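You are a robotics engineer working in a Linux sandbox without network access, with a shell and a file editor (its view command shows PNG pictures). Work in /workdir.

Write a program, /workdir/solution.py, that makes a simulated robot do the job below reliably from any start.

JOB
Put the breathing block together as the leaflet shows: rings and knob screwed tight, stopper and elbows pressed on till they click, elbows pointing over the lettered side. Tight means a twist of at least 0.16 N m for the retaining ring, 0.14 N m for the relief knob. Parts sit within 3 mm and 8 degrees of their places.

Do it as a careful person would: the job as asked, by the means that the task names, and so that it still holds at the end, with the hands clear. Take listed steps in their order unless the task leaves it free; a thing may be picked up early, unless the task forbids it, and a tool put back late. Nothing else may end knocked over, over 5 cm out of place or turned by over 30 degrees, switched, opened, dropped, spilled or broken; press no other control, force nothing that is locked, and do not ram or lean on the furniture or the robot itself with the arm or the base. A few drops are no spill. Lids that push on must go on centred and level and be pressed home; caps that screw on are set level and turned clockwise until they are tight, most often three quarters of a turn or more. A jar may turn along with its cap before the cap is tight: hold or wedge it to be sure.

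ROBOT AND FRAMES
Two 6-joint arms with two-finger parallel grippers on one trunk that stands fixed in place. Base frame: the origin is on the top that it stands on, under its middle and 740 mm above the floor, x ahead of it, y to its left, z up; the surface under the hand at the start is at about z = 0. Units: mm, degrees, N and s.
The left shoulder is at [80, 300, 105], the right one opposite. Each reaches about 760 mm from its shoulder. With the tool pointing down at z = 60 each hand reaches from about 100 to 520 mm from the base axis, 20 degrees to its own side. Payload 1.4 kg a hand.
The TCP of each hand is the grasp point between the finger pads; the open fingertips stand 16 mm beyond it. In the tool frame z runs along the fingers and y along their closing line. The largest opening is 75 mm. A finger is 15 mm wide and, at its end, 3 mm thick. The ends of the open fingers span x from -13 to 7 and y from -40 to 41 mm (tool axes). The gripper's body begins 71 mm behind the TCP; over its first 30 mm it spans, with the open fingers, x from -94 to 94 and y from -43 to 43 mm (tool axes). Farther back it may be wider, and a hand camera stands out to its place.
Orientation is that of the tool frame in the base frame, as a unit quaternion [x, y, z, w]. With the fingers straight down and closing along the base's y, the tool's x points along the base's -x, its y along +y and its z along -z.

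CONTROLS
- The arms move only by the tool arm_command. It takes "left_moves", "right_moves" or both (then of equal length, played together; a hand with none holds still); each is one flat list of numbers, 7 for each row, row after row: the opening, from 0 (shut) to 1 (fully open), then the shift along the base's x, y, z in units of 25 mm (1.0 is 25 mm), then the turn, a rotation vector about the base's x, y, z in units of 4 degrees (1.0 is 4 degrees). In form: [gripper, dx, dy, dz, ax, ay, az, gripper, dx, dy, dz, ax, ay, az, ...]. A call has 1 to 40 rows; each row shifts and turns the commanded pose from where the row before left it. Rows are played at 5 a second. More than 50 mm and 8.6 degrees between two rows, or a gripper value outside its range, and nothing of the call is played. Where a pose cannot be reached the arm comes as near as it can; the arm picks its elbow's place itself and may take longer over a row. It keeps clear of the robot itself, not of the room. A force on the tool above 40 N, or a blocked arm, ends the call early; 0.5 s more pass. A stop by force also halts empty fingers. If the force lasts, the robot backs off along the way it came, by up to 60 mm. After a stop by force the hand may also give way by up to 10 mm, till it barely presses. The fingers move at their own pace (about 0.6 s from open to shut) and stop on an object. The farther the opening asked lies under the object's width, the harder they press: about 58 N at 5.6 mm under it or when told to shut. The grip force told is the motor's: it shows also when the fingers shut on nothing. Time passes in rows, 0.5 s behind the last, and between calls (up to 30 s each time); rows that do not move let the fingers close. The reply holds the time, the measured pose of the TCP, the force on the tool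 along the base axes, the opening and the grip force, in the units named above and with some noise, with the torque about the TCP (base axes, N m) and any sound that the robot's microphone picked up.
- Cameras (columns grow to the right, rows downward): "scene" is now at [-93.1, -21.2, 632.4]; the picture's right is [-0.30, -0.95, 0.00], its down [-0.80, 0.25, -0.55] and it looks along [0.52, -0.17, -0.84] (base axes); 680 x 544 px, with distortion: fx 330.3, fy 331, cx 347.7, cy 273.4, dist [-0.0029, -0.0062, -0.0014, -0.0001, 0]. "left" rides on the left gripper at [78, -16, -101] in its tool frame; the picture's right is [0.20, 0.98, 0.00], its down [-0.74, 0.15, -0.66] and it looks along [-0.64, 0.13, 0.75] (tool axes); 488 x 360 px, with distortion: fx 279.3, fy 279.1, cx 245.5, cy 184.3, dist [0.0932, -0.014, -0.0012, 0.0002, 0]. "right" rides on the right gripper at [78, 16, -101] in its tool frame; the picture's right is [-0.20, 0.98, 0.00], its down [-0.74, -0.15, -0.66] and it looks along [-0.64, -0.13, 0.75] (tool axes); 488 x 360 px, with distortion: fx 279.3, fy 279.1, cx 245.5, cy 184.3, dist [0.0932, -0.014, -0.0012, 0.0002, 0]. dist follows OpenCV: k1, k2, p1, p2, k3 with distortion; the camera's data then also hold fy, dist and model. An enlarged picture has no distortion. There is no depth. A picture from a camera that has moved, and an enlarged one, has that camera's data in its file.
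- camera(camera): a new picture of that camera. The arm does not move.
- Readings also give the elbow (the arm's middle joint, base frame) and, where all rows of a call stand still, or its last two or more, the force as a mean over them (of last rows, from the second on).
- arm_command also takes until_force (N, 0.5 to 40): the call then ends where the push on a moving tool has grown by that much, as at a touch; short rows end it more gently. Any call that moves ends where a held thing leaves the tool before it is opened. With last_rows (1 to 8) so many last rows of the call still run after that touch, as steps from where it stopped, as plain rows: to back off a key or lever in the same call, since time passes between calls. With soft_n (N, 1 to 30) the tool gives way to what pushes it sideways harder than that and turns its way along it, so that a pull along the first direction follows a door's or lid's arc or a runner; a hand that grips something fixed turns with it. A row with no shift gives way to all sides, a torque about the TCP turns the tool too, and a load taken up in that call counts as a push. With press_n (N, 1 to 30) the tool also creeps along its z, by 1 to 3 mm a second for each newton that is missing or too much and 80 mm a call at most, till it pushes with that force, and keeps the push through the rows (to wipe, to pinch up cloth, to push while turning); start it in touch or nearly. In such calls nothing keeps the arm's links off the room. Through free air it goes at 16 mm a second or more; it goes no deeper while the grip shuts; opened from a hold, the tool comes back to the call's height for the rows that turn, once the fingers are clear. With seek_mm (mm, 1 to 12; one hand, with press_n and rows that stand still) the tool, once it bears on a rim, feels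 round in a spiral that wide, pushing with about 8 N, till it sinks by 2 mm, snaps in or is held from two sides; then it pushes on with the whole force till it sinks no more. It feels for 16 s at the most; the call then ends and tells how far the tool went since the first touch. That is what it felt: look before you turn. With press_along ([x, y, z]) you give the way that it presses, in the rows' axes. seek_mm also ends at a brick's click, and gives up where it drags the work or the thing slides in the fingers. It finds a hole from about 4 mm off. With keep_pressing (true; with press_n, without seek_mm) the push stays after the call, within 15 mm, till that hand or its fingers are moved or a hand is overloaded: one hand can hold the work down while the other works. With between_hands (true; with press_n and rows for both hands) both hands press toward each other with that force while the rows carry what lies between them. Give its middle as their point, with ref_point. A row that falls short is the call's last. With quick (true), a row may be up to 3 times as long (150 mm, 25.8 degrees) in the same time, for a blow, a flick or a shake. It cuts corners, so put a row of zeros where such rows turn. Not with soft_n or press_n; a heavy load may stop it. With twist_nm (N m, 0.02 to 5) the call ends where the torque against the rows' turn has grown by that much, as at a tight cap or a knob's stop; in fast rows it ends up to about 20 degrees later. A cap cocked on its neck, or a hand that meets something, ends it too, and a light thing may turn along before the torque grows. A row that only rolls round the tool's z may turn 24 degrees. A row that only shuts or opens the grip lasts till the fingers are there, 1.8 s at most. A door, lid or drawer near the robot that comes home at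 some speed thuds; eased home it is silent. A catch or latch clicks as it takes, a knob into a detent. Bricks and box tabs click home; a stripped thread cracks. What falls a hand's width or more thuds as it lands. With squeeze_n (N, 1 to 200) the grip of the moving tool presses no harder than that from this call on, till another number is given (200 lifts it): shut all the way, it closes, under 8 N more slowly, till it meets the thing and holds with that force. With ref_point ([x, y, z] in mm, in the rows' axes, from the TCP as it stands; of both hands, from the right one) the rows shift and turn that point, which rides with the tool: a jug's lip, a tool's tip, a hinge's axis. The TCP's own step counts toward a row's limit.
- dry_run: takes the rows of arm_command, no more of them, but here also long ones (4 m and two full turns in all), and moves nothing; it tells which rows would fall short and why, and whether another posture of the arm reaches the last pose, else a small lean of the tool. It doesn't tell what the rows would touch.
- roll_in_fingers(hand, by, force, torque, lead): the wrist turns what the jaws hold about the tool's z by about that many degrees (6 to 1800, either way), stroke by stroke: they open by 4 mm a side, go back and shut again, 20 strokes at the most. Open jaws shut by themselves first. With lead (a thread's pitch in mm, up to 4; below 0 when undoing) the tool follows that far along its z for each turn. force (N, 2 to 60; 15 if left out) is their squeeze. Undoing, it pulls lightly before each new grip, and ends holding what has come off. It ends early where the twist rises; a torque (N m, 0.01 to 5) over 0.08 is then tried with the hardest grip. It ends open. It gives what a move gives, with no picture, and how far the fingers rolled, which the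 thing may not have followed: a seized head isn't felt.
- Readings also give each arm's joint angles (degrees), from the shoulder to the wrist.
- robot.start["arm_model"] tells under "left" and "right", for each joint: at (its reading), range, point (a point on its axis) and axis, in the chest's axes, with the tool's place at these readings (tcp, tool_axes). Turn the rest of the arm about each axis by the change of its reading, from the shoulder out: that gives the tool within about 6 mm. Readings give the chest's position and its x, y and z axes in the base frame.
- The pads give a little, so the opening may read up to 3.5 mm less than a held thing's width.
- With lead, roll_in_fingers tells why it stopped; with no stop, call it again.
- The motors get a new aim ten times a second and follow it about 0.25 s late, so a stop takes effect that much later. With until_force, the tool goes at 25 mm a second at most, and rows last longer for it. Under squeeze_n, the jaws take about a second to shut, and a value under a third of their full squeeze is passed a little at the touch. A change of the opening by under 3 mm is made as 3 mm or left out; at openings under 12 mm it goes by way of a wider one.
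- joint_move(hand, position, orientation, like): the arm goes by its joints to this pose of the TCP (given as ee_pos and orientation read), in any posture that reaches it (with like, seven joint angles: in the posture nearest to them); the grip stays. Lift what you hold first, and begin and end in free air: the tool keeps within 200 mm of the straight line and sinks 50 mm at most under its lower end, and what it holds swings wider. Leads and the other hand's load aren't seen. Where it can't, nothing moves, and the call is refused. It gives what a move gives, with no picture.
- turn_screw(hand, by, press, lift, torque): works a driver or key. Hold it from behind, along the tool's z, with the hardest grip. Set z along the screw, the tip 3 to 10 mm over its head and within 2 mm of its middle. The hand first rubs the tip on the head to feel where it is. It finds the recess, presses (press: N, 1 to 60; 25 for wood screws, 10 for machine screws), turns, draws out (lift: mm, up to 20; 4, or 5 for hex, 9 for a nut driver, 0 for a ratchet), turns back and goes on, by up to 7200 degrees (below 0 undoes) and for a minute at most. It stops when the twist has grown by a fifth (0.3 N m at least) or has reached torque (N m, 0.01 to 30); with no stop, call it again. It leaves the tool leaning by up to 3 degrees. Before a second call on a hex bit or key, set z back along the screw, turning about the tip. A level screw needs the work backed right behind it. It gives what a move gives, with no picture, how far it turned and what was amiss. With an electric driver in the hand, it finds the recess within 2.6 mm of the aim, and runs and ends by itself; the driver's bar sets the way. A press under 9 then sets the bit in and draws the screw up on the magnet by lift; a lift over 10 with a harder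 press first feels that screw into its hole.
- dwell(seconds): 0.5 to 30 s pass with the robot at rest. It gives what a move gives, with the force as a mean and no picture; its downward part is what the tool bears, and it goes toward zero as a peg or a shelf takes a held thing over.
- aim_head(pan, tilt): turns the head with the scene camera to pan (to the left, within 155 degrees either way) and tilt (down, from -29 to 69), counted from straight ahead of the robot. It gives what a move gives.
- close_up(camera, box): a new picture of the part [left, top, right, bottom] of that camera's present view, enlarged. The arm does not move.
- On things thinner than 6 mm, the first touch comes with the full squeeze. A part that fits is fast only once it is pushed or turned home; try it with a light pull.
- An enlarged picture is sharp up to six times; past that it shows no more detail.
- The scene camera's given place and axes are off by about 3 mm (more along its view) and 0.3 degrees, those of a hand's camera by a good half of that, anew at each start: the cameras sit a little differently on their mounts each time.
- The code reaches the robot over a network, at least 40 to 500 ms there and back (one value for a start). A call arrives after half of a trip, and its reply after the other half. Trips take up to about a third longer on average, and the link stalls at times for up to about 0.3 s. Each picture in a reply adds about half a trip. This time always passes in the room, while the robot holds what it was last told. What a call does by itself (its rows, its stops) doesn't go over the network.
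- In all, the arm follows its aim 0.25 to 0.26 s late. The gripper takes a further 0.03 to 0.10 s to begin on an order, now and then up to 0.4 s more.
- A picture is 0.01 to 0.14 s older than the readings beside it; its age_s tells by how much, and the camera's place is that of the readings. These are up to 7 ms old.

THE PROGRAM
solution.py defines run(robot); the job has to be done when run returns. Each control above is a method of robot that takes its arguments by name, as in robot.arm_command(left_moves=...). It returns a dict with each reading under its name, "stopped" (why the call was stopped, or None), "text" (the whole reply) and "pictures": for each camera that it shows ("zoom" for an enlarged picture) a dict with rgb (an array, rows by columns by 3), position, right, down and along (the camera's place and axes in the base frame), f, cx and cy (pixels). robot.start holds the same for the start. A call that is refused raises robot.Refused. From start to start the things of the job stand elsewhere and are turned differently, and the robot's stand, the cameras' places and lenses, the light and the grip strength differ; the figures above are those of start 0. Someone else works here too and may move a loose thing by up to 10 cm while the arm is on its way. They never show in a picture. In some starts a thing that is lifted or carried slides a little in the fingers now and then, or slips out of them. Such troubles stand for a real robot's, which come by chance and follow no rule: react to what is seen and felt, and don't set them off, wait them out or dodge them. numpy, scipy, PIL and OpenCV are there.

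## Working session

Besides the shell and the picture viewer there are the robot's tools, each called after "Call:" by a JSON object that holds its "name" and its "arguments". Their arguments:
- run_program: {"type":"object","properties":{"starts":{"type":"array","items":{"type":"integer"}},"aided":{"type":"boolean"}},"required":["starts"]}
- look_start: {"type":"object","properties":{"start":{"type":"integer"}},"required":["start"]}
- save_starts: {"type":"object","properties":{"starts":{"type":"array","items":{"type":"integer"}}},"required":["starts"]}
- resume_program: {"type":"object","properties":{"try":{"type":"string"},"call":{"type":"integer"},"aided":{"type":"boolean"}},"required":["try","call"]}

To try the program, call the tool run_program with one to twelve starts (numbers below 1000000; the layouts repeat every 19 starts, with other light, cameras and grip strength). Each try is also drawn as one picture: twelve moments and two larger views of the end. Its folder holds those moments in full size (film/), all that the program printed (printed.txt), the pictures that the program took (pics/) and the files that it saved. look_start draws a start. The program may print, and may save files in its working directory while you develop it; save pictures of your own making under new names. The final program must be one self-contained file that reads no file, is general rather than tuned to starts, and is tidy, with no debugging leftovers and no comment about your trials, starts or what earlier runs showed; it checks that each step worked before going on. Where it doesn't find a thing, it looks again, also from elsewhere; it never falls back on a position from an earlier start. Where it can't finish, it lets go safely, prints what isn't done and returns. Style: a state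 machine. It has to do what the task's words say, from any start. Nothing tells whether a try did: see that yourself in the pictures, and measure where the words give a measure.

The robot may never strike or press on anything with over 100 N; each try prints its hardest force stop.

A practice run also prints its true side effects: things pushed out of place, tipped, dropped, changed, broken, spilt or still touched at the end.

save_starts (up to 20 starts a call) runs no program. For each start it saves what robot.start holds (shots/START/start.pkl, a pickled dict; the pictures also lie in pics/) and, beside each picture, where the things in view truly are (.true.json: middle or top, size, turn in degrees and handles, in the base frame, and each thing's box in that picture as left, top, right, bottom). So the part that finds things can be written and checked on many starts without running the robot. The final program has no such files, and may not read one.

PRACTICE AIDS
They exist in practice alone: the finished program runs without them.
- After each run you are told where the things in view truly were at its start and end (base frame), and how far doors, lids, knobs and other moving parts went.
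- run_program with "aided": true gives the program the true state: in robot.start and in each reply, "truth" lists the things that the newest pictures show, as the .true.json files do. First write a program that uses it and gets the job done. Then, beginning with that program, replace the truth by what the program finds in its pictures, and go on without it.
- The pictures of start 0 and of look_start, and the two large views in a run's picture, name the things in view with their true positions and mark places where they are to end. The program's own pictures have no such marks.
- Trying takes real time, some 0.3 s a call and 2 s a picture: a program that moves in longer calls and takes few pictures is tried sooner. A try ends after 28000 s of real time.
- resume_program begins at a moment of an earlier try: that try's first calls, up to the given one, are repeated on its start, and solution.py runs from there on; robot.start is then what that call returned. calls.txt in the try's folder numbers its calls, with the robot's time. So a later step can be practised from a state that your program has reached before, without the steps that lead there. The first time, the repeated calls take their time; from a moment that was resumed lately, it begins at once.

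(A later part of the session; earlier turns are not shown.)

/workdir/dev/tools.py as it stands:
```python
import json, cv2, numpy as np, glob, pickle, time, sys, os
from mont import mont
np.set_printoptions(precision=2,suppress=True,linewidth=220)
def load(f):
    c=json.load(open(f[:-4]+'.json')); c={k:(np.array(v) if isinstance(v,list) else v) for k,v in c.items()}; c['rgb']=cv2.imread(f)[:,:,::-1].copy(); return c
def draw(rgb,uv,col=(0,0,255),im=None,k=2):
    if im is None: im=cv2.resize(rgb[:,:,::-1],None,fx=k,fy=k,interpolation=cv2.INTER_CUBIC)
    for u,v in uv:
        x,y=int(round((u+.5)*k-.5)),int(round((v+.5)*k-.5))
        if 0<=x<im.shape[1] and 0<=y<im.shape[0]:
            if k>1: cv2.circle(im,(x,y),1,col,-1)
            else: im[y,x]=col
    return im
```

```bash
cd /workdir && cat src/g_* src/h_*
```

```text
# ---------------------------------------------------------------------------------- finding things

def sight(view, guess, doubt, close=False):
    """Fit a guessed part in a picture. Close to the hand it lies in shade, so its colour does not count there."""
    kind = guess.kind
    step, peaks, tint = (1, 3, None) if close else (1.5, 1, kind.tint)
    fit = view.locate(kind.shape, guess.place, (*doubt, guess.turn_doubt)[:6], kind.middle, step, peaks)
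    return Part(kind, fit.place, view.support(kind.shape, fit.place, tint, step) / kind.clarity)


class Survey:
    """Keeps the bench up to date from pictures."""
    SURE, PRESUMED, DOUBTFUL, FAINT = 0.78, 0.7, 0.6, 0.4       # merits of a sighting

    def __init__(self, robot, bench):
        self.robot, self.bench = robot, bench
        self.scene, self.views = None, []
        self.mistakes = []      # sightings that a close look did not bear out

    def update(self):
        """Look for everything where it was, then ever more widely for what is not there."""
        bench, self.views = self.bench, []
        if not self.furniture_stands():
            self.find_furniture()
        self.keep_best([self.confirm(part) for part in bench.parts])
        for kind in bench.lacking(self.SURE):
            self.keep_best(bench.parts + self.perched(kind))
        self.find_parts(self.views)
        if bench.lacking():
            seen = len(self.views)
            for spot in table_grid(130):
                if min(norm(spot - thing[:3, 3]) for thing in [bench.block, *bench.trays]) < 330:
                    self.view_of(spot)
            self.find_parts(self.views[seen:])

    def view_of(self, point, border=40):
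        """An enlarged picture of the scene camera that shows a point."""
        for view in self.views:
            if view.shows(view.pixels(point), border):
                return view
        reply = self.robot.close_up(camera="scene", box=self.scene.box_round(point, 185))
        self.views.append(View(reply["pictures"]["zoom"]))
        return self.views[-1]

    def furniture_stands(self):
        """Whether the block and the trays are about where they were."""
        bench = self.bench
        if bench.block is None:
            return False
        block = self.fit_block(self.view_of(bench.block[:3, 3], 200), bench.block, 3)
        if block.score < 0.25:
            return False
        bench.set_block(block.place)
        return all(self.view_of(tray[:3, 3], 200).locate(TRAY_MAT, tray, (2, 2, 1, 0, 0, 1), Z * 10, 5).score > 0.2
                   for tray in bench.trays)

    def fit_block(self, view, guess, doubt):
        guess = pose(guess[:3, 3] * (1, 1, 0), Z * yaw_of(guess))
        shape = Shape(BLOCK_RIM, self.bench.block_shape())
        return view.locate(shape, guess, (doubt, doubt, 0, 0, 0, 2), Z * BLOCK_TOP, 4, 1)

    def find_furniture(self):
        """Turn the head till the block is about in the middle of its picture, and find the trays and the leaflet."""
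        bench, pans = self.bench, [self.robot.start["head pan, tilt"][0], 0, -40, 40]
        for _ in range(7):
            pan = pans.pop(0) if pans else 0
            self.robot.aim_head(pan=float(pan), tilt=55)
            self.scene, self.views = View(self.robot.camera(camera="scene")["pictures"]["scene"]), []
            trays = self.find_trays()
            block = self.find_block(trays)
            if block.score > 0.3:
                facing = bearing(block.place[:3, 3] - self.scene.eye)
                if abs(facing - pan) > 8:
                    pans.insert(0, facing)
                    continue
                bench.set_block(block.place)
                bench.trays, bench.leaflet = trays, self.find_leaflet()
                for thing in (bench.block, *trays):
                    self.view_of(thing[:3, 3], 200)
                bench.set_block(self.fit_block(self.views[0], bench.block, 2).place)
                return
        raise Setback("the block is not to be seen")

    def find_trays(self):
        view, spots, trays = self.scene, table_grid(12), []
        pixels = view.pixels(spots + Z * TRAY_FLOOR)
        green = view.sample(cv2.blur(np.float32(view.tinted(MINT)), (61, 61)), pixels) > 0.25
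        for guess in view.search(TRAY_MAT, spots[green], np.arange(0, 180, 4), MINT) if green.any() else ():
            if all(norm(guess[:3, 3] - tray[:3, 3]) > 240 for tray in trays):
                fit = view.locate(TRAY_MAT, guess, (6, 6, 0, 0, 0, 2), Z * 10, 8)
                trays += [fit.place] if fit.score > 0.3 else []
            if len(trays) == 2:
                break
        return trays

    def find_block(self, trays):
        spots = table_grid(12)
        for tray in trays:
            spots = spots[box_distance(tray, spots, TRAY_HALF) > 50]
        guesses = islice(self.scene.search(BLOCK_RIM, spots, np.arange(0, 180, 4)), 12)
        return max((self.fit_block(self.scene, guess @ about(Z, turn), 6) for guess, turn in product(guesses, (0, 180))),
                   key=lambda fit: fit.score)

    def find_leaflet(self):
        spots = table_grid(12)
        spots = spots[norm(spots - self.bench.block[:3, 3], axis=1) < 450]
        fit = max((self.scene.locate(LEAFLET, guess, (8, 8, 1, 0.5, 0.5, 2), LEAFLET_TOP / 2, 12, 1)
                   for guess in islice(self.scene.search(LEAFLET, spots, np.arange(-150, -29, 4)), 8)),
                  key=lambda fit: fit.score)
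        return fit.place if fit.score > 0.22 else None

    def confirm(self, part):
        """Look for a part at its known place. One that cannot be seen well is presumed there till it is seen elsewhere."""
        bench = self.bench
        if part.port and (part.kind.joint != "loose" or bench.stack(part.port)[-1] is not part):
            return Part(part.kind, part.place, np.inf, part.port)
        view = self.view_of(part.middle)
        if bench.ground(part.middle) == BLOCK_TOP:
            view = view.covered([Placed(BLOCK, bench.block), *bench.covers(part)])
        else:
            part.place = along(Z, bench.ground(part.middle) - lowest(part.kind, part.place)) @ part.place
        seen = sight(view, part, (2, 2, 0.3, 0.3, 0.3))
        if part.port:
            return Part(part.kind, part.place, np.inf if seen.merit > self.FAINT else self.PRESUMED, part.port)
        if part.hidden and seen.merit < self.PRESUMED:
            return Part(part.kind, part.place, self.PRESUMED, hidden=True)
        return seen

    def perched(self, kind):
        """Sightings of a kind on the ports that await it."""
        bench, found = self.bench, []
        for port in kind.ports:
            if next((step[0] for step in bench.open_steps() if step[1] == port), None) is kind:
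                seat = bench.seat_of(kind, port)
                view = self.view_of(seat[:3, 3]).covered([Placed(BLOCK, bench.block)])
                part = max((sight(view, Part(kind, along(Z, rise) @ seat), (slack, slack, 3, 3 * slack, 3 * slack))
                            for rise, slack in ((0, 0.5), (7, 1.5), (kind.entry - kind.rest, 3))),
                           key=lambda part: part.merit)
                part.port = port if kind.joint == "loose" and bench.is_home(part, port) else None
                found.append(part)
        return found

    def find_parts(self, views, hidden=False):
        """Search pictures for the kinds that are lacking: first standing, then fallen over."""
        for fallen in (False, True):
            found = [part for view, kind in product(views, self.bench.lacking(self.SURE))
                     for part in self.spot(view, kind, fallen)]
            for part in found:
                part.hidden = hidden
            self.keep_best(self.bench.parts + found)

    def spot(self, view, kind, fallen):
        """Sightings of a kind anywhere in a picture."""
        bench, tried = self.bench, []
        stances = [along(Z, TRAY_FLOOR) @ stance for stance in kind.stances(fallen)]
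        tries = min(len(stances), 4)
        for match in view.scan(kind.shape, stances, kind.middle, kind.tint, 2.5):
            middle = apply(match.place, kind.middle)
            for level in (BLOCK_TOP, TRAY_FLOOR, 0):
                spot = view.on_level(view.pixels(middle), middle[2] - TRAY_FLOOR + level)
                if bench.ground(spot) == level:
                    break
            guess = Part(kind, pose(spot - middle) @ match.place)
            if (not bench.has_room_for(guess)
                    or any(part.merit > self.SURE and self.clash(guess, part) for part in bench.parts)
                    or sum(norm(spot - part.middle) < 15 for part in tried) >= tries):
                continue
            tried.append(sight(view, guess, (2, 2, 0.3, 0.5, 0.5)))
            if len(tried) == 4 * tries:
                break
        return tried

    @staticmethod
    def clash(one, other):
        """Whether two sightings would fill the same room."""
        apart = norm(one.middle[:2] - other.middle[:2])
        stacked = one.kind is not other.kind and (one.port in other.kind.ports or other.port in one.kind.ports)
        return apart < 0.8 * (one.kind.radius + other.kind.radius) and not stacked

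    def keep_best(self, sightings):
        """Keep the clearest sightings, as many of each kind as the kit has."""
        def credit(part):
            return part.merit - 0.12 * sum(part.kind is wrong.kind and norm(change(part.place, wrong.place)) < 8
                                           for wrong in self.mistakes)

        kept = []
        for part in sorted(sightings, key=credit, reverse=True):
            if (credit(part) > self.DOUBTFUL and not any(self.clash(part, other) for other in kept)
                    and sum(other.kind is part.kind for other in kept) < len(part.kind.ports)):
                kept.append(part)
        self.bench.parts = kept


# ---------------------------------------------------------------------------------- planning

YAWS, TILTS = np.arange(0, 360, 10), np.arange(-50, 56, 5)
HOVER = 22          # of the fingertips over a part before it is gripped, and of a part over its port
SLACK = 11          # by which the fingers open wider than a part


def gripper_points(opening):
    """Points on the outside of the gripper, in the tool frame."""
    points = [(x, opening / 2 + y, z) for x, z in ((7.2, 12.6), (0, 14.5), (-7, 16.5)) for y in (0, 3)]
    for z, far, thickness in ((6, -12, 4), (-1, -15, 5), (-8, -21, 6), (-15, -28, 8), (-23, -35, 11),
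                              (-31, -42, 14), (-44, -57, 20), (-58, -74, 28)):
        points += [(x, opening / 2 + y, z) for x in np.linspace(8, far, 2 - far // 30) for y in (0, thickness)]
    points += [(x, y, z) for x in (-94, -44, 12) for y in (14, 43) for z in (-69, -120, -180)]
    points += [(x, y, z) for x in (40, 63, 94) for y in (10, 32) for z in (-84, -118)]
    return np.r_[points, np.multiply(points, (1, -1, 1))]


def grip_place(part):
    """Where a part is gripped, in its own frame, and how wide it is there."""
    kind = part.kind
    if not part.lean:
        return Z * kind.hold, kind.width
    if not kind.round:
        return apply(SPOUT.place, Z * (SPOUT.top - kind.radius) / 2), SPOUT.top + kind.radius
    if abs(part.lean) > 115:
        return Z * (kind.belly + 2), 2 * kind.radius
    return Z * (kind.hold + 3), kind.width


def grip_width(part):
    return grip_place(part)[1]


def grip_turns(part):
    """The bearings of the hand, counted from a part's yaw, at which the fingers fit round it."""
    if part.kind.round and not 0 < abs(part.lean) < 160:
        return YAWS
    return np.array([0, 180] if part.lean else [-90, 75, 90, 105])


def grasp(part, turn, tilt):
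    """The tool pose that grips a part, or a stack of them."""
    point = apply(part.place, grip_place(part)[0])
    if part.lean:
        point[2] = max(point[2] - 8, lowest(part.kind, part.place) + 2.5)
    turn, tilt = np.broadcast_arrays(turn, tilt)
    corner = 7.3 * abs(np.sin(np.radians(tilt - 15)))       # by which the fingertip's lower corner leads
    return pose(point + np.multiply.outer(corner, Z)) @ hand(yaw_of(part.place) + turn, tilt) @ pose(-TIP)


def stroke_lengths(costs):
    """For each of the yaws, through how many degrees the hand can turn clockwise from it."""
    free = np.array([np.roll(costs < np.inf, steps, 0) for steps in range(1, 22)])
    return 10 * free.cumprod(0).sum(0)


@dataclass
class Plan:
    """An arm takes a part, to mount it on a port or else to put it down in a handier way."""
    cost: float
    arm: Arm = None
    part: Part = None
    place: np.ndarray = None
    turn: float = 0
    tilt: float = 0
    port: str = None
    stand: Part = None


class Planner:
    """Weighs hand poses by how near they come to things and to the arm's limits."""
    RELAY = 5       # the cost of handling a part once more

    def __init__(self, bench, arms):
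        self.bench, self.arms = bench, arms
        self.random, self.variety = np.random.default_rng(0), 0

    def strain(self, arm, tools, opening, rise, without):
        """Cost of each tool pose, to be reached from straight above. It is infinite where that can't be done."""
        joints = arm.joints_for(tools)
        room = np.minimum(leeway(joints), leeway(arm.joints_for(along(Z, rise) @ tools)))
        costs, able = np.full(room.shape, np.inf), room > 1.5
        if able.any():
            shell = gripper_points(opening)
            points, reach = apply(tools[able], shell), norm(shell[:, ::2] - TIP[::2], axis=1)
            floor = min(self.bench.ground(tools[able][0, :3, 3]), TRAY_FLOOR)
            gaps = np.minimum(self.bench.distance(points, without), points[..., 2] - floor + 99 * (reach < 30))
            gaps -= 0.04 * reach
            gaps = np.stack([gaps[:, reach < 30].min(1), gaps[:, reach >= 30].min(1)])
            costs[able] = (np.where(gaps > 0, 8 * np.exp(-gaps / 4), np.inf).sum(0) + 4 * np.exp(-room[able] / 6)
                           + ((joints[able][:, 4:] / (50, 130)) ** 2).sum(1))
        return costs + self.variety * self.random.random(costs.shape)

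    def grip_costs(self, arm, part, place=None):
        """Costs by turn and tilt of the hand at a part, or at another place of that part."""
        there = part if place is None else Part(part.kind, place)
        rise = part.kind.height - part.kind.hold
        tools = grasp(there, grip_turns(there)[:, None], TILTS)
        costs = self.strain(arm, tools, grip_width(there) + SLACK, rise + HOVER, [part])
        able = costs < np.inf
        if able.any():
            eyes = apply(tools[able], arm.mount[:3, 3]) + Z * rise
            sight_lines = np.linspace(there.middle, eyes, 20)[1:10]
            costs[able] += np.clip(5 - self.bench.distance(sight_lines, [part]).min(0), 0, 15) ** 2 / 15
        return costs

    def port_costs(self, arm, part, port, tools):
        """Costs of tool poses, listed by yaw, that hold a part at home on its port."""
        kind = part.kind
        costs = self.strain(arm, tools, kind.width + 9, kind.entry - kind.rest + 13, [part, port, *self.bench.stack(port)])
        if kind.joint == "screw":
            strokes = stroke_lengths(costs)
            costs = np.where(strokes >= 40, 0.3 * costs + 500 / (strokes + 1), np.inf)
        return costs

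    def mount_costs(self, arm, part, port):
        """Costs by turn and tilt of mounting a part."""
        home = Part(part.kind, self.bench.seat_of(part.kind, port))
        costs = self.port_costs(arm, part, port, grasp(home, grip_turns(home)[:, None], TILTS))
        costs += ((TILTS - 5) / 14) ** 2
        return costs.min(0, keepdims=True) if part.kind.round else costs

    def plan(self, kind, ports):
        """The next thing to do so that all loose parts of a kind get onto these ports."""
        parts, direct = self.bench.loose(kind), {}
        picks = {(arm, part): self.grip_costs(arm, part) for arm, part in product(self.arms, parts)}
        mounts = {(arm, part, port): self.mount_costs(arm, part, port)
                  for arm, part, port in product(self.arms, parts, ports)}
        for (arm, part, port), mount in mounts.items():
            costs = picks[arm, part] + (np.inf if part.lean else mount)
            turn, tilt = np.unravel_index(costs.argmin(), costs.shape)
            direct[arm, part, port] = Plan(costs.min(), arm, part, part.place, grip_turns(part)[turn], TILTS[tilt], port)

        def with_the_rest(plan):
            rest = [other.cost for other in direct.values() if other.part is not plan.part and other.port != plan.port]
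            return min(plan.cost, 1000) + 0.9 * min([25, *rest])

        best = min(direct.values(), key=with_the_rest)
        for part, giver in product(parts, self.arms) if best.cost > 2 * self.RELAY else ():
            onward = {arm: np.min([mounts[arm, part, port] for port in ports], 0) for arm in self.arms}
            taker = min(self.arms, key=lambda arm: onward[arm].min() + (arm is not giver) * 2)
            for place in part.likenesses():
                best = min(best, self.relay(part, place, giver, taker, onward[taker]), key=lambda plan: plan.cost)
        return best

    def relay(self, part, place, giver, taker, mount):
        """The best way to put a part down so that it can be gripped better."""
        best, kind, found = Plan(np.inf), part.kind, Part(part.kind, place)
        pick, turns = self.grip_costs(giver, part, place), grip_turns(found)
        backward = (np.cos(np.radians(turns)) < 0).astype(int)[:, None]
        for stand in self.stands(part, giver, taker) if pick.min() < np.inf else ():
            put = self.grip_costs(giver, part, stand.place)
            tilts = TILTS + wrapped(found.lean - stand.lean) * (1 - 2 * backward)
            askew = abs(wrapped(tilts[..., None] - TILTS))
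            if stand.lean:
                costs = put[backward] + askew / 5 + 5 * self.RELAY
            else:
                onward = (put if taker is giver else self.grip_costs(taker, part, stand.place)) + mount
                put = put.min(0) if kind.round or found.lean else put[:, None]
                costs = put + self.askew_cost(kind, askew) + onward.min()
            costs = costs + pick[..., None] + (TILTS / 40) ** 2 + self.RELAY
            turn, tilt, _ = np.unravel_index(costs.argmin(), costs.shape)
            if costs.min() < best.cost:
                best = Plan(costs.min(), giver, part, place, turns[turn], TILTS[tilt], stand=stand)
        return best

    @staticmethod
    def askew_cost(kind, degrees):
        """The cost of letting a part go while it leans."""
        return 12 * degrees / kind.tipping + 45 * (degrees / kind.tipping) ** 2

    def stands(self, part, giver, taker):
        """How a part may be put down: upright, or, if it has fallen, also on its side and across the arm."""
        kind = part.kind
        for spot in self.free_spots(part, giver, taker):
            for yaw in YAWS[:1] if kind.round else YAWS[::3]:
                yield Part(kind, pose(spot, Z * yaw))
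        for spot in self.free_spots(part, giver, giver) if part.lean else ():
            for yaw, lean in product((-100, 100), (95,) if kind.round else (-90, 90)):
                stance = about(Z, bearing(spot - giver.foot[:3, 3]) + yaw) @ about(Y, lean)
                yield Part(kind, pose(spot - Z * lowest(kind, stance)) @ stance)

    def free_spots(self, part, giver, taker):
        """Roomy places on the trays, or on the table between the things and the arms, near to both arms."""
        bench = self.bench
        hull = cv2.convexHull(np.float32([thing[:2, 3] for thing in (bench.block, *bench.trays, *bench.feet)]))
        spots = np.array([spot + Z * bench.ground(spot) for spot in table_grid(20) if spot[0] > 130])
        spots = spots[[z == TRAY_FLOOR or (z == 0 and cv2.pointPolygonTest(hull, (x, y), False) > 0) for x, y, z in spots]]
        room = bench.distance(spots, [part]) - part.kind.radius
        costs = np.where(room > 15, 20 * np.exp(-room / 25) + (spots[:, 2] == 0), np.inf)
        for arm in (giver, taker):
            costs += ((norm(spots - arm.foot[:3, 3], axis=1) - 310) / 120) ** 4
        for _ in range(4):
            spot = spots[costs.argmin()]
            if costs.min() < np.inf:
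                yield spot
            costs[norm(spots - spot, axis=1) < 70] = np.inf

    def outlooks(self, arm, point, count):
        """Joint angles, as unlike as may be, from which the hand's camera sees a point from well clear of things."""
        yaw, tilt, distance = self.random.uniform((-100, -15, 180), (100, 30, 460), (2000, 3)).T
        tools = hand(bearing(point - arm.foot[:3, 3]) + yaw, tilt)
        tools[:, :3, 3] = point - (tools @ arm.mount @ along(Z, distance))[:, :3, 3]
        joints = arm.joints_for(tools)
        able = np.flatnonzero((leeway(joints) > 3) & (tools[:, 2, 3] > 125))
        able = able[self.bench.distance(apply(tools[able], gripper_points(FULL_OPENING))).min(1, initial=99) > 45]
        joints = joints[able[np.argsort(distance[able])[:45]]]
        chosen = list(joints[:1])
        while 0 < len(chosen) < count:
            chosen.append(joints[norm((joints[:, None] - chosen) / (8, 10, 15, 10, 12, 50), axis=2).min(1).argmax()])
        return sorted(chosen, key=lambda angles: angles[5])

    def low_way(self, arm, joints, part, held):
        """Stations that carry a part to joint angles, no higher over things than need be."""
        ends = arm.tool_at(np.array([arm.wanted, joints]))
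        shell = np.vstack([gripper_points(arm.width),
                           *(apply(held, piece.edges(X * 500, 8)[0]) for piece in part.kind.shape.pieces)])
        for level in ends[:, 2, 3].max() + np.arange(5, 100, 15):
            lifted = arm.joints_for(along(Z, level - ends[:, 2, 3]) @ ends)
            points = apply(arm.tool_at(np.linspace(*lifted, 40)), shell)
            if leeway(lifted).min() > 1 and min(self.bench.distance(points, [part]).min(), points[..., 2].min() - 8) > 15:
                return [arm.wanted, *lifted, joints]
        return arm.high_way(joints)
```

```bash
cd /workdir && cat src/i_*; cat dev/ed.py dev/summ.py; cat tmp/pl1.py
```

```text
# ---------------------------------------------------------------------------------- the job

State = Enum("State", "SURVEY CALIBRATE SEARCH CHOOSE APPROACH GRASP UNSCREW LIFT SET_DOWN CARRY ALIGN INSERT "
                      "SCREW PRESS RELEASE CHECK RECOVER FINISH DONE")


class Job:
    """The state machine. Each state is a method that returns the next state, or raises a Setback."""
    SEEN = 0.5                      # least merit of a part in a close look
    TOUCH, SHOVE = 5.5, 33          # upward force that tells a touch, and the most that a press fit is given
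    SNUG, TIGHT = 0.14, 0.32        # twists as read, which have the joints' friction in them
    PITCH, THREAD = 2.4, 7.2        # of the screw caps, and how far over their rest they meet the thread
    NUDGES = ((0, 0), (0, 0), (1.3, 0), (-1.3, 0), (0, 1.3), (0, -1.3))
    SETBACKS_A_STEP = 10

    def __init__(self, robot):
        self.arms = [Arm(robot, side) for side in ("left", "right")]
        self.bench = Bench([arm.foot for arm in self.arms])
        self.surveyor, self.planner = Survey(robot, self.bench), Planner(self.bench, self.arms)
        self.plan = self.arm = self.part = None
        self.held = None        # pose of the gripped part in the tool frame
        self.hover = None       # height at which the lowered tool is clear of things again
        self.block = None       # the block as the working hand sees it
        self.spin = 0           # yaw of the gripped part on its port
        self.threaded = False   # whether the gripped cap may be on its thread
        self.misses = self.fumbles = self.setbacks = 0
        self.sought, self.fewest_open = [], np.inf

    def run(self):
        state = State.SURVEY
        while state is not State.DONE:
            try:
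                state = getattr(self, state.name.lower())()
            except Setback as setback:
                print(f"{state.name}: {setback}")
                self.setbacks += 1
                state = State.RECOVER if self.setbacks < 2 * self.SETBACKS_A_STEP else State.FINISH

    # ------------------------------------------------------------------ looking round and choosing

    def survey(self):
        for arm in self.arms:
            arm.park()
        if self.setbacks > self.SETBACKS_A_STEP:
            return State.FINISH
        self.surveyor.update()
        return State.CHOOSE if all(arm.calibrated for arm in self.arms) else State.CALIBRATE

    def calibrate(self):
        """Learn where an arm truly is, from how its camera sees the block in several postures."""
        arm, block = next(arm for arm in self.arms if not arm.calibrated), self.bench.block
        looks = []
        for joints in self.planner.outlooks(arm, apply(block, Z * 50), 6):
            if looks:
                arm.go(sweep([arm.wanted, (arm.wanted + joints) / 2 + RISE, joints]))
            else:
                arm.travel(joints)
                arm.find_mount()
            looks.append((arm.joints, arm.backlash, arm.tool, arm.look(self.bench.covers())))
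        for shift, turn, count in ((20, 3, 1), (6, 1.5, 3), (3, 1, 6), (2, 0.5, 6)):
            sightings = []
            for joints, backlash, tool, view in looks:
                guess = tool @ inv(arm.tool_at(joints, backlash=backlash)) @ block
                fit = view.locate(BLOCK, guess, (shift, shift, min(shift, 12), turn, turn, turn), Z * 50, 3, 3)
                sightings.append((fit.score, (joints, backlash, block @ inv(fit.place) @ tool)))
            sightings = [sighting for score, sighting in sorted(sightings, key=lambda s: -s[0])[:count] if score > 0.22]
            misses = arm.calibrate(sightings) if sightings else []
        if looks and (len(misses) < 4 or np.median(misses) > 1.5):
            arm.errors *= 0
            raise Setback(f"the {arm.side} hand does not see the block well")
        arm.calibrated = True
        return State.SURVEY

    def search(self):
        """Look with the hand cameras for parts that the scene camera does not show."""
        bench = self.bench
        for thing, shift in product((*bench.trays, bench.block), (X * -90, X * 90)):
            point = thing[:3, 3] + shift
            arm = min(self.arms, key=lambda arm: abs(norm(point - arm.foot[:3, 3]) - 300))
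            for joints in self.planner.outlooks(arm, point, 2) if bench.lacking() else ():
                arm.travel(joints)
                self.surveyor.find_parts([arm.look()], hidden=True)
            arm.park()
        return State.CHOOSE

    def choose(self):
        steps = self.bench.open_steps()
        if len(steps) < self.fewest_open:
            self.fewest_open, self.setbacks = len(steps), 0
        if not steps:
            return State.FINISH
        kind = steps[0][0]
        lacking, sought, self.sought = self.bench.lacking(), self.sought, self.bench.lacking()
        if lacking and lacking != sought:
            return State.SEARCH
        if not self.bench.loose(kind):
            self.setbacks += 3
            raise Setback(f"no {kind.name} is to be seen")
        self.planner.variety = max(self.setbacks - 1, 0)
        self.plan = self.planner.plan(kind, [port for other, port in steps if other is kind])
        if self.plan.cost == np.inf:
            self.surveyor.mistakes += map(copy, self.bench.loose(kind))
            raise Setback(f"no hand can get at the {kind.name}")
        self.arm, self.part = self.plan.arm, self.plan.part
        self.part.place, self.block, self.misses = self.plan.place, self.bench.block, 0
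        return State.APPROACH

    # ------------------------------------------------------------------ taking a part

    def approach(self):
        rise = self.rise() + HOVER
        self.arm.opening = min(2 * self.part.kind.radius + 2 * SLACK, FULL_OPENING)
        self.arm.travel(self.arm.joints_for(self.at_part(rise)))
        self.hover = self.arm.goal[2, 3]
        self.see_part((5, 5, 3, 1, 1))
        self.arm.opening = min(grip_width(self.part) + SLACK, FULL_OPENING)
        self.arm.move(self.at_part(self.rise() + 3))
        self.see_part((1.5, 1.5, 1, 0.3, 0.3))
        return State.GRASP

    def grasp(self):
        arm, part = self.arm, self.part
        for rise in (self.rise() - 4, 3, 0):
            arm.move(self.at_part(rise), 5, free=False)
            if rise > 3 and arm.force[2] > self.TOUCH:
                raise Setback(f"the fingers met something beside the {part.kind.name}")
        arm.grip(0, 20)
        self.feel_held()
        held, pinch = inv(arm.tool) @ part.place, grip_place(part)[0]
        if part.lean and not part.kind.round:
            squared = aligning(held[:3, 1], held[:3, 1] * Y)
        else:
            squared = aligning(held[:3, 2], held[:3, 2] * (X + Z))
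        self.held = pose(apply(held, pinch) * (X + Z)) @ squared @ pose(-apply(held, pinch)) @ held
        return State.UNSCREW if part.kind.joint == "screw" and self.bench.port_under(part) else State.LIFT

    def unscrew(self):
        """Take off a cap that is not known to sit right: turn it back for as long as it resists a light pull."""
        arm = self.arm
        self.plan.port, self.threaded = self.bench.port_under(self.part), True
        self.see_block()
        self.spin = yaw_of(inv(self.block) @ arm.tool @ self.held)
        last, first = self.stroke_ends()
        for _ in range(2 + int(1200 / (last - first))):
            height = self.foot()[2]
            arm.move(self.at_port(height + 9), 3, free=False)
            if arm.force[2] > -self.TOUCH and self.foot()[2] > height + 5:
                self.threaded = False
                return State.LIFT
            arm.move(self.at_port(height), 3, free=False)
            self.regrip(height, first)
            self.spin_to(last, height + 1, (last - first) / 360 * self.PITCH)
        raise Setback(f"the {self.part.kind.name} does not come off")

    def lift(self):
        self.arm.move(along(Z, self.hover - self.arm.goal[2, 3]) @ self.arm.goal, 8)
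        self.see_held()
        return State.CARRY if self.plan.port else State.SET_DOWN

    def set_down(self):
        """Put the gripped part down on its planned spot, as nearly in the planned stance as the hand can."""
        arm, kind, stand = self.arm, self.part.kind, self.plan.stand
        floor = lowest(kind, stand.place)
        tools = hand(YAWS[:, None] + 0 * TILTS, TILTS + (self.upright_tilt() + 2.5) % 5 - 2.5)
        places = tools @ self.held
        tools[..., :3, 3] = stand.middle - apply(places, kind.middle)
        tools[..., 2, 3] = [floor - lowest(kind, place) for place in places[0]]
        costs = self.planner.strain(arm, tools, arm.width + SLACK, self.rise() + HOVER, [self.part])
        askew = lean_of(inv(stand.place) @ places)
        costs += askew / 5 if stand.lean else self.planner.askew_cost(kind, askew)
        if not kind.round:
            costs += (wrapped(bearing(places[..., 1]) - bearing(stand.place[:, 1])) / 6) ** 2
        if costs.min() == np.inf:
            raise Setback(f"the {kind.name} can't be put down there")
        tool = tools[np.unravel_index(costs.argmin(), costs.shape)]
        self.bring(along(Z, 15) @ tool)
        self.hover = tool[2, 3] + self.rise() + HOVER
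        with suppress(Setback):
            self.see_held()
        tool = along(Z, floor - lowest(kind, tool @ self.held)) @ tool
        arm.move(along(Z, 7) @ tool)
        unloaded = arm.force[2]
        for rise in np.arange(5, -8, -1.5):
            arm.move(along(Z, rise) @ tool, free=False)
            if arm.force[2] > max(unloaded + 2.5, 3.5):
                break
        self.let_go()
        self.setbacks += 0.5
        print(f"The {kind.name} is put down for a new grip.")
        return State.SURVEY

    # ------------------------------------------------------------------ mounting it

    def carry(self):
        kind, port = self.part.kind, self.plan.port
        spins = YAWS if kind.round else np.array([0, -2, 2])
        costs = self.planner.port_costs(self.arm, self.part, port, self.at_port(kind.rest, spins))
        if costs.min() == np.inf:
            raise Setback(f"the {kind.name} can't be mounted in this grip")
        self.spin = spins[np.argmin(costs + (0 if kind.round else abs(spins)))]
        tops = [part.kind.rest + part.kind.height for part in self.bench.stack(port)]
        self.bring(self.at_port(max([kind.entry + 5, *tops]) + 8))
        self.see_block()
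        self.see_held()
        return State.ALIGN

    def align(self):
        """Come down over the port in steps, measuring the port and the part anew after each."""
        for gap in (7, 3):
            self.arm.move(self.at_port(self.part.kind.entry + gap), 6)
            self.see_held()
            self.see_block()
        off = norm(self.foot()[:2])
        if off > 3:
            return self.try_again(f"the {self.part.kind.name} is {off:.0f} mm off its port")
        return State.INSERT

    def insert(self):
        """Lower the part till it is all but home, or till it stands on something."""
        arm, kind = self.arm, self.part.kind
        tips = apply(self.at_port(0), gripper_points(0))[:, 2].min()
        end = {"loose": max(kind.rest + 1, PORTS[self.plan.port].top + 1.5 - tips),
               "screw": kind.rest + self.THREAD + 1, "press": kind.rest + 5}[kind.joint]
        height = kind.entry + 3
        for stage in np.linspace(kind.entry - 3.5, min(end, kind.entry - 4), 2 + int((kind.entry - end) / 8)):
            arm.go(arm.joints_for(self.at_port(np.linspace(height, stage, 5)[1:])), free=False)
            height = stage
            if arm.force[2] > self.TOUCH or self.foot()[2] > height + 3:
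                if self.foot()[2] < max(end + 1.5, kind.rest + 4.5):
                    break
                return self.try_again(f"the {kind.name} stands {self.foot()[2] - kind.rest:.0f} mm high")
        return {"loose": State.RELEASE, "screw": State.SCREW, "press": State.PRESS}[kind.joint]

    def screw(self):
        """Turn the cap clockwise under a light push, stroke by stroke, and in small steps once it is snug."""
        arm, kind = self.arm, self.part.kind
        self.misses, self.threaded = 0, True
        first, last = self.spin, self.stroke_ends()[1]
        turned, snug, twists = 0, 0, []
        arm.grip(0, 40)
        while turned < 2000:
            height = kind.rest + max(self.THREAD - self.PITCH * turned / 360, 0)
            if self.spin < last + 4:
                self.regrip(height, first)
            spin, angle = self.spin, 4 if snug else min(70, self.spin - last)
            stopped = self.spin_to(spin - angle, height - 2, -self.PITCH * angle / 360, None if snug else 0.15)
            turned += max(spin - self.spin, 3)
            if snug and arm.moment[2] > self.TIGHT:
                twists.append(arm.moment[2])
            if sum(twists) > 2.5 * self.TIGHT:
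                print(f"The {kind.name} reads {max(twists):.2f} N m after {turned:.0f} degrees.")
                return State.RELEASE
            snug = 6 if stopped or arm.moment[2] > self.SNUG else max(snug - 1, 0)
        raise Setback(f"the {kind.name} does not get tight")

    def press(self):
        """Push the part down with a hard grip till it clicks."""
        arm, kind = self.arm, self.part.kind
        arm.grip(0)
        for height in np.arange(kind.rest + 2, kind.rest - 40, -3):
            arm.move(self.at_port(height), free=False)
            clicked = arm.reply.get("heard") in ("snap", "click")
            if clicked or arm.force[2] > self.SHOVE:
                break
        arm.move(self.at_port(kind.rest), 4, free=False)
        if not clicked:
            return self.try_again(f"the {kind.name} did not click")
        return State.RELEASE

    def release(self):
        self.hover = max(self.hover, self.arm.goal[2, 3] + self.rise() + 5)
        self.let_go()
        return State.CHECK

    def check(self):
        """See whether the part sits where it should. One that is fast and can't be seen well counts as home."""
        bench, part, port = self.bench, self.part, self.plan.port
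        part.place = bench.seat_of(part.kind, port)
        with suppress(Setback):
            self.see_block()
        home = Part(part.kind, self.block @ inv(bench.block) @ part.place)
        view = self.arm.look([Placed(bench.block_shape(), self.block)], home.middle, part.kind.size + 12)
        seen = sight(view, home, (0.5, 0.5, 3, 2, 2), close=True)
        part.place = bench.block @ inv(self.block) @ seen.place
        if not (bench.is_home(part, port) if seen.merit > self.SEEN else part.kind.joint != "loose"):
            raise Setback(f"the {part.kind.name} does not sit right on the {port} port")
        part.port = port
        print(f"The {part.kind.name} is on the {port} port.")
        return State.SURVEY

    # ------------------------------------------------------------------ setbacks and the end

    def recover(self):
        """Draw the hand back. A loose part that it still holds is put down on a free spot first."""
        arm, part = self.arm, self.part
        if self.held is not None and arm.width > 3 and not self.threaded:
            self.withdraw()
            self.plan.port, self.misses, self.fumbles = None, 0, self.fumbles + 1
            for spot in islice(self.planner.free_spots(part, arm, arm), self.fumbles - 1, None):
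                self.plan.stand = Part(part.kind, pose(spot, Z * yaw_of(part.place)))
                return State.SET_DOWN
        if arm and arm.opening == 0:
            self.let_go()
        self.withdraw()
        return State.SURVEY

    def finish(self):
        with suppress(Setback):
            if self.arm and self.arm.opening == 0:
                self.let_go()
            for arm in self.arms:
                arm.park()
        steps = self.bench.open_steps()
        for kind, port in steps:
            print(f"Not done: the {kind.name} on the {port} port.")
        if not steps:
            print("The breathing block is put together.")
        return State.DONE

    # ------------------------------------------------------------------ helpers of the states

    def rise(self):
        """How far the fingertips reach down past the top of the part."""
        kind = self.part.kind
        return max(post[2] for post in self.part.posts()) - lowest(kind, self.part.place) - (
            2.5 if self.part.lean else kind.hold)

    def at_part(self, rise):
        return along(Z, rise) @ grasp(self.part, self.plan.turn, self.plan.tilt)

    def upright_tilt(self):
        """The tilt of the hand at which the gripped part is upright."""
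        return np.degrees(np.arctan2(-self.held[0, 2], -self.held[2, 2]))

    def at_port(self, height, spin=None):
        """The tool pose that holds the part's foot at a height over its port. Each miss shifts the aim a little."""
        tool = (self.block @ PORTS[self.plan.port].place @ along(Z, height)
                @ about(Z, self.spin if spin is None else spin) @ inv(self.held))
        return tool @ pose((*self.NUDGES[self.misses], 0))

    def foot(self):
        """Where the foot of the gripped part is, from the table under its port."""
        return (inv(self.block @ PORTS[self.plan.port].place) @ self.arm.tool @ self.held)[:3, 3]

    def bring(self, tool):
        """Carry the gripped part, low and slowly, till the tool is at a pose."""
        arm, self.hover = self.arm, None
        arm.go(sweep(self.planner.low_way(arm, arm.joints_for(tool), self.part, self.held), 22))
        self.hover = tool[2, 3]

    def stroke_ends(self):
        """The spins between which the hand can turn the cap on its port, the anticlockwise end first."""
        kind, port = self.part.kind, self.plan.port
        costs = self.planner.strain(self.arm, self.at_port(kind.rest, self.spin + YAWS), kind.width + 9, self.THREAD,
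                                    [self.part, port, *self.bench.stack(port)])
        return self.spin + stroke_lengths(costs[::-1])[-1], self.spin - max(stroke_lengths(costs)[0], 20)

    def spin_to(self, spin, height, climb=0, twist=None):
        """Turn the hand about the port's axis. Tell whether a growing twist has stopped it."""
        shares = np.linspace(0, 1, 2 + int(abs(spin - self.spin) / 6.5))[1:]
        path = self.arm.joints_for(self.at_port(height + climb * shares, self.spin + (spin - self.spin) * shares))
        stopped = self.arm.follow(path, **({"twist_nm": twist} if twist else {}))
        if stopped and "torque" not in stopped:
            raise Setback(stopped)
        self.spin = spin + wrapped(yaw_of(inv(self.block) @ self.arm.goal @ self.held) - spin)
        return bool(stopped)

    def regrip(self, height, spin):
        self.arm.grip(self.part.kind.width + 10)
        self.spin_to(spin, height)
        self.arm.grip(0, 40)
        self.feel_held()

    def try_again(self, trouble):
        if self.misses + 1 == len(self.NUDGES):
            raise Setback(trouble)
        print(f"Lifting to try again: {trouble}.")
        self.arm.move(along(Z, self.hover - self.arm.goal[2, 3]) @ self.arm.goal, 5)
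        self.misses += 1
        self.see_held()
        return State.ALIGN

    def see_part(self, doubt):
        part = self.part
        covers = [Placed(BLOCK, self.bench.block), *self.bench.covers(part)]
        seen = sight(self.arm.look(covers, part.middle, part.kind.size + 2 * doubt[0] + 6), part, doubt, close=True)
        if seen.merit < self.SEEN:
            part.hidden = False
            self.surveyor.mistakes.append(copy(part))
            raise Setback(f"the {part.kind.name} is not where it was")
        part.place = seen.place

    def feel_held(self):
        if abs(self.arm.width + 1 - grip_width(self.part)) > 4:
            raise Setback(f"the fingers are {self.arm.width:.0f} mm apart, which does not fit the {self.part.kind.name}")

    def see_held(self):
        """Measure how the part sits in the fingers. If it is not about where it was, it may have slid."""
        arm, kind = self.arm, self.part.kind
        self.feel_held()
        picture = arm.look((), apply(arm.tool @ self.held, kind.middle), kind.size + 10).picture
        view, guess = View(picture, arm.mount, [Fingers(arm.width)]), Part(kind, self.held)
        turn = 0 if kind.round else 2
        seen = sight(view, guess, (1.5, 0.8, 1.5, 0.5, 2, turn), close=True)
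        slid = max((sight(view, Part(kind, changed(self.held, np.r_[0, 0, 0, Y * lean], Z * kind.hold)),
                          (4, 1, 5, 2, 6, 2 * turn), close=True) for lean in (-12, 0, 12)), key=lambda part: part.merit)
        seen = slid if slid.merit > 1.15 * seen.merit else seen
        if seen.merit < 0.7 * self.SEEN:
            raise Setback(f"the {kind.name} does not sit in the fingers as it should")
        self.held = seen.place

    def see_block(self):
        """Measure where the block is from the hand, by its ports and what is mounted on them."""
        bench = self.bench
        place = self.part.place if self.held is None else self.arm.tool @ self.held
        middle = apply(PORTS[self.plan.port].place, Z * 55)
        view = self.arm.look([Placed(self.part.kind.shape, place)])
        fit = view.locate(bench.block_shape(), self.block, (2, 2, 0.7, 0.3, 0.3, 0.5), middle, 2.5)
        if fit.score < 0.18:
            raise Setback("the block is not where it was")
        self.block = fit.place

    def let_go(self):
        if self.held is not None:
            self.part.place, self.part.hidden = self.arm.tool @ self.held, False
        self.arm.grip(max(self.arm.width, grip_width(self.part)) + 9)
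        self.held, self.threaded, self.fumbles = None, False, 0
        self.withdraw()

    def withdraw(self):
        """Go straight up from among the things."""
        hover, self.hover = self.hover, None
        if hover is not None:
            self.arm.move(along(Z, hover - self.arm.goal[2, 3]) @ self.arm.goal, 6)


def run(robot):
    Job(robot).run()
def sub(f,a,b):
    import glob
    f=glob.glob('/workdir/src/%s_*.py'%f)[0] if len(f)==1 else f
    s=open(f).read(); assert s.count(a)==1,(f,a,s.count(a)); open(f,'w').write(s.replace(a,b))

def between(f,a,b,new):
    import glob
    f=glob.glob('/workdir/src/%s_*.py'%f)[0]; s=open(f).read(); assert s.count(a)==1,a; i=s.index(a); j=s.index(b,i); open(f,'w').write(s[:i]+new+s[j:])
import sys,re,glob
for d in sorted(glob.glob('/workdir/runs/%s*/notes.txt'%sys.argv[1])):
    L=open(d).read().split('\n'); o=[]; st=''; last=prev=''
    for l in L:
        w=l.split()
        if not w: continue
        if l[0]!=' ' and len(w)>2 and w[1]=='call': st=w[0]; call=w[2]; last=l
        if w[0]=='PLAN': o.append('%s%s%s%s:%.0f'%(w[2][:4],'~' if 'None' in l else '>',w[3][0].upper(),l.split('tilt ')[1].split()[0],float(w[5])))
        elif w[0]=='>>':
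            if 'N m after' in l: o.append('(%s,%s)'%(w[-6],w[-2]))
            elif ' is on the ' in l or 'put down for' in l: pass
            elif l==prev or ('Not done' in l and 'Not done' in prev): o.append('!')
            else: o.append('<!%s %s>'%(call,l[3:130].replace('the ',''))); prev=l
        elif w[0] in('part','held','block','check') and '#' in w[-1]:
            m=max(map(float,re.findall(r'-?\d+\.\d+',l.split('[')[0]))); v=list(map(float,l.split('[')[1].split(']')[0].split()))
            lim={'part':.6,'held':.55,'block':.26,'check':.6}[w[0]]; big=max(map(abs,v))>{'part':9,'held':4,'block':3.5,'check':2.2}[w[0]]
            if m<lim or big: o.append('[%s %.2f %s%s]'%(w[0],m,w[-1],' d%.0f'%max(map(abs,v)) if big else ''))
        elif 'Traceback' in l or 'Error' in l: o.append('\n'+l)
        if 'thud' in l or 'crack' in l: o.append('THUD' if 'thud' in l else 'CRACK')
    print(d.split('/')[-2],last,'\n  ',' '.join(o))
import sys; sys.path.insert(0,'dev')
from core import *
from tools import *
class R: start=pickle.load(open('shots/0/start.pkl','rb'))
def benches():
    F=pickle.load(open('tmp/furn.pkl','rb')); C=pickle.load(open('tmp/cands1.pkl','rb')); B={}
    for s in (3,4,9,13): B[s]=(F[s][1],F[s][0],F[s][2],[(k,P,m,None) for s2,f,k,P,m,kept in C if s2==s and kept])
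    for f in sorted(glob.glob('runs/*/bench.pkl')):
        b=pickle.load(open(f,'rb'))[0]
        if len(b[3])==16 and not any(p[3] for p in b[3]): B[int(f.split('start')[1].split('/')[0])%19]=b
    return B
if __name__=='__main__':
  B=benches()
  for s in list(map(int,sys.argv[1:])) or sorted(B):
    j=Job(R); b=j.bench; b.block,b.trays,b.leaflet,ps=B[s]; b.parts=[Part(KINDS[k],P,m,port) for k,P,m,port in ps]; o=[]; t0=time.time()
    for it in range(45):
        st=b.open_steps()
        if not st: break
        k=st[0][0]; p=j.planner.plan(k,[q for kk,q in st if kk is k])
        if p.cost==np.inf:
            o.append('!!!NO '+k.name); q=b.loose(k)[0]; q.port=st[0][1]; b.set_block(b.block); continue
        o.append('%s%s%s%d:%.0f'%(p.part.kind.name.split()[1][:4],">" if p.port else "_" if p.stand.lean else "~",p.arm.side[0].upper(),p.tilt,p.cost))
        if p.port: p.part.port=p.port; b.set_block(b.block)
        else: p.part.place=p.stand.place
    print(s,'%ds'%(time.time()-t0),' '.join(o),flush=True)
```

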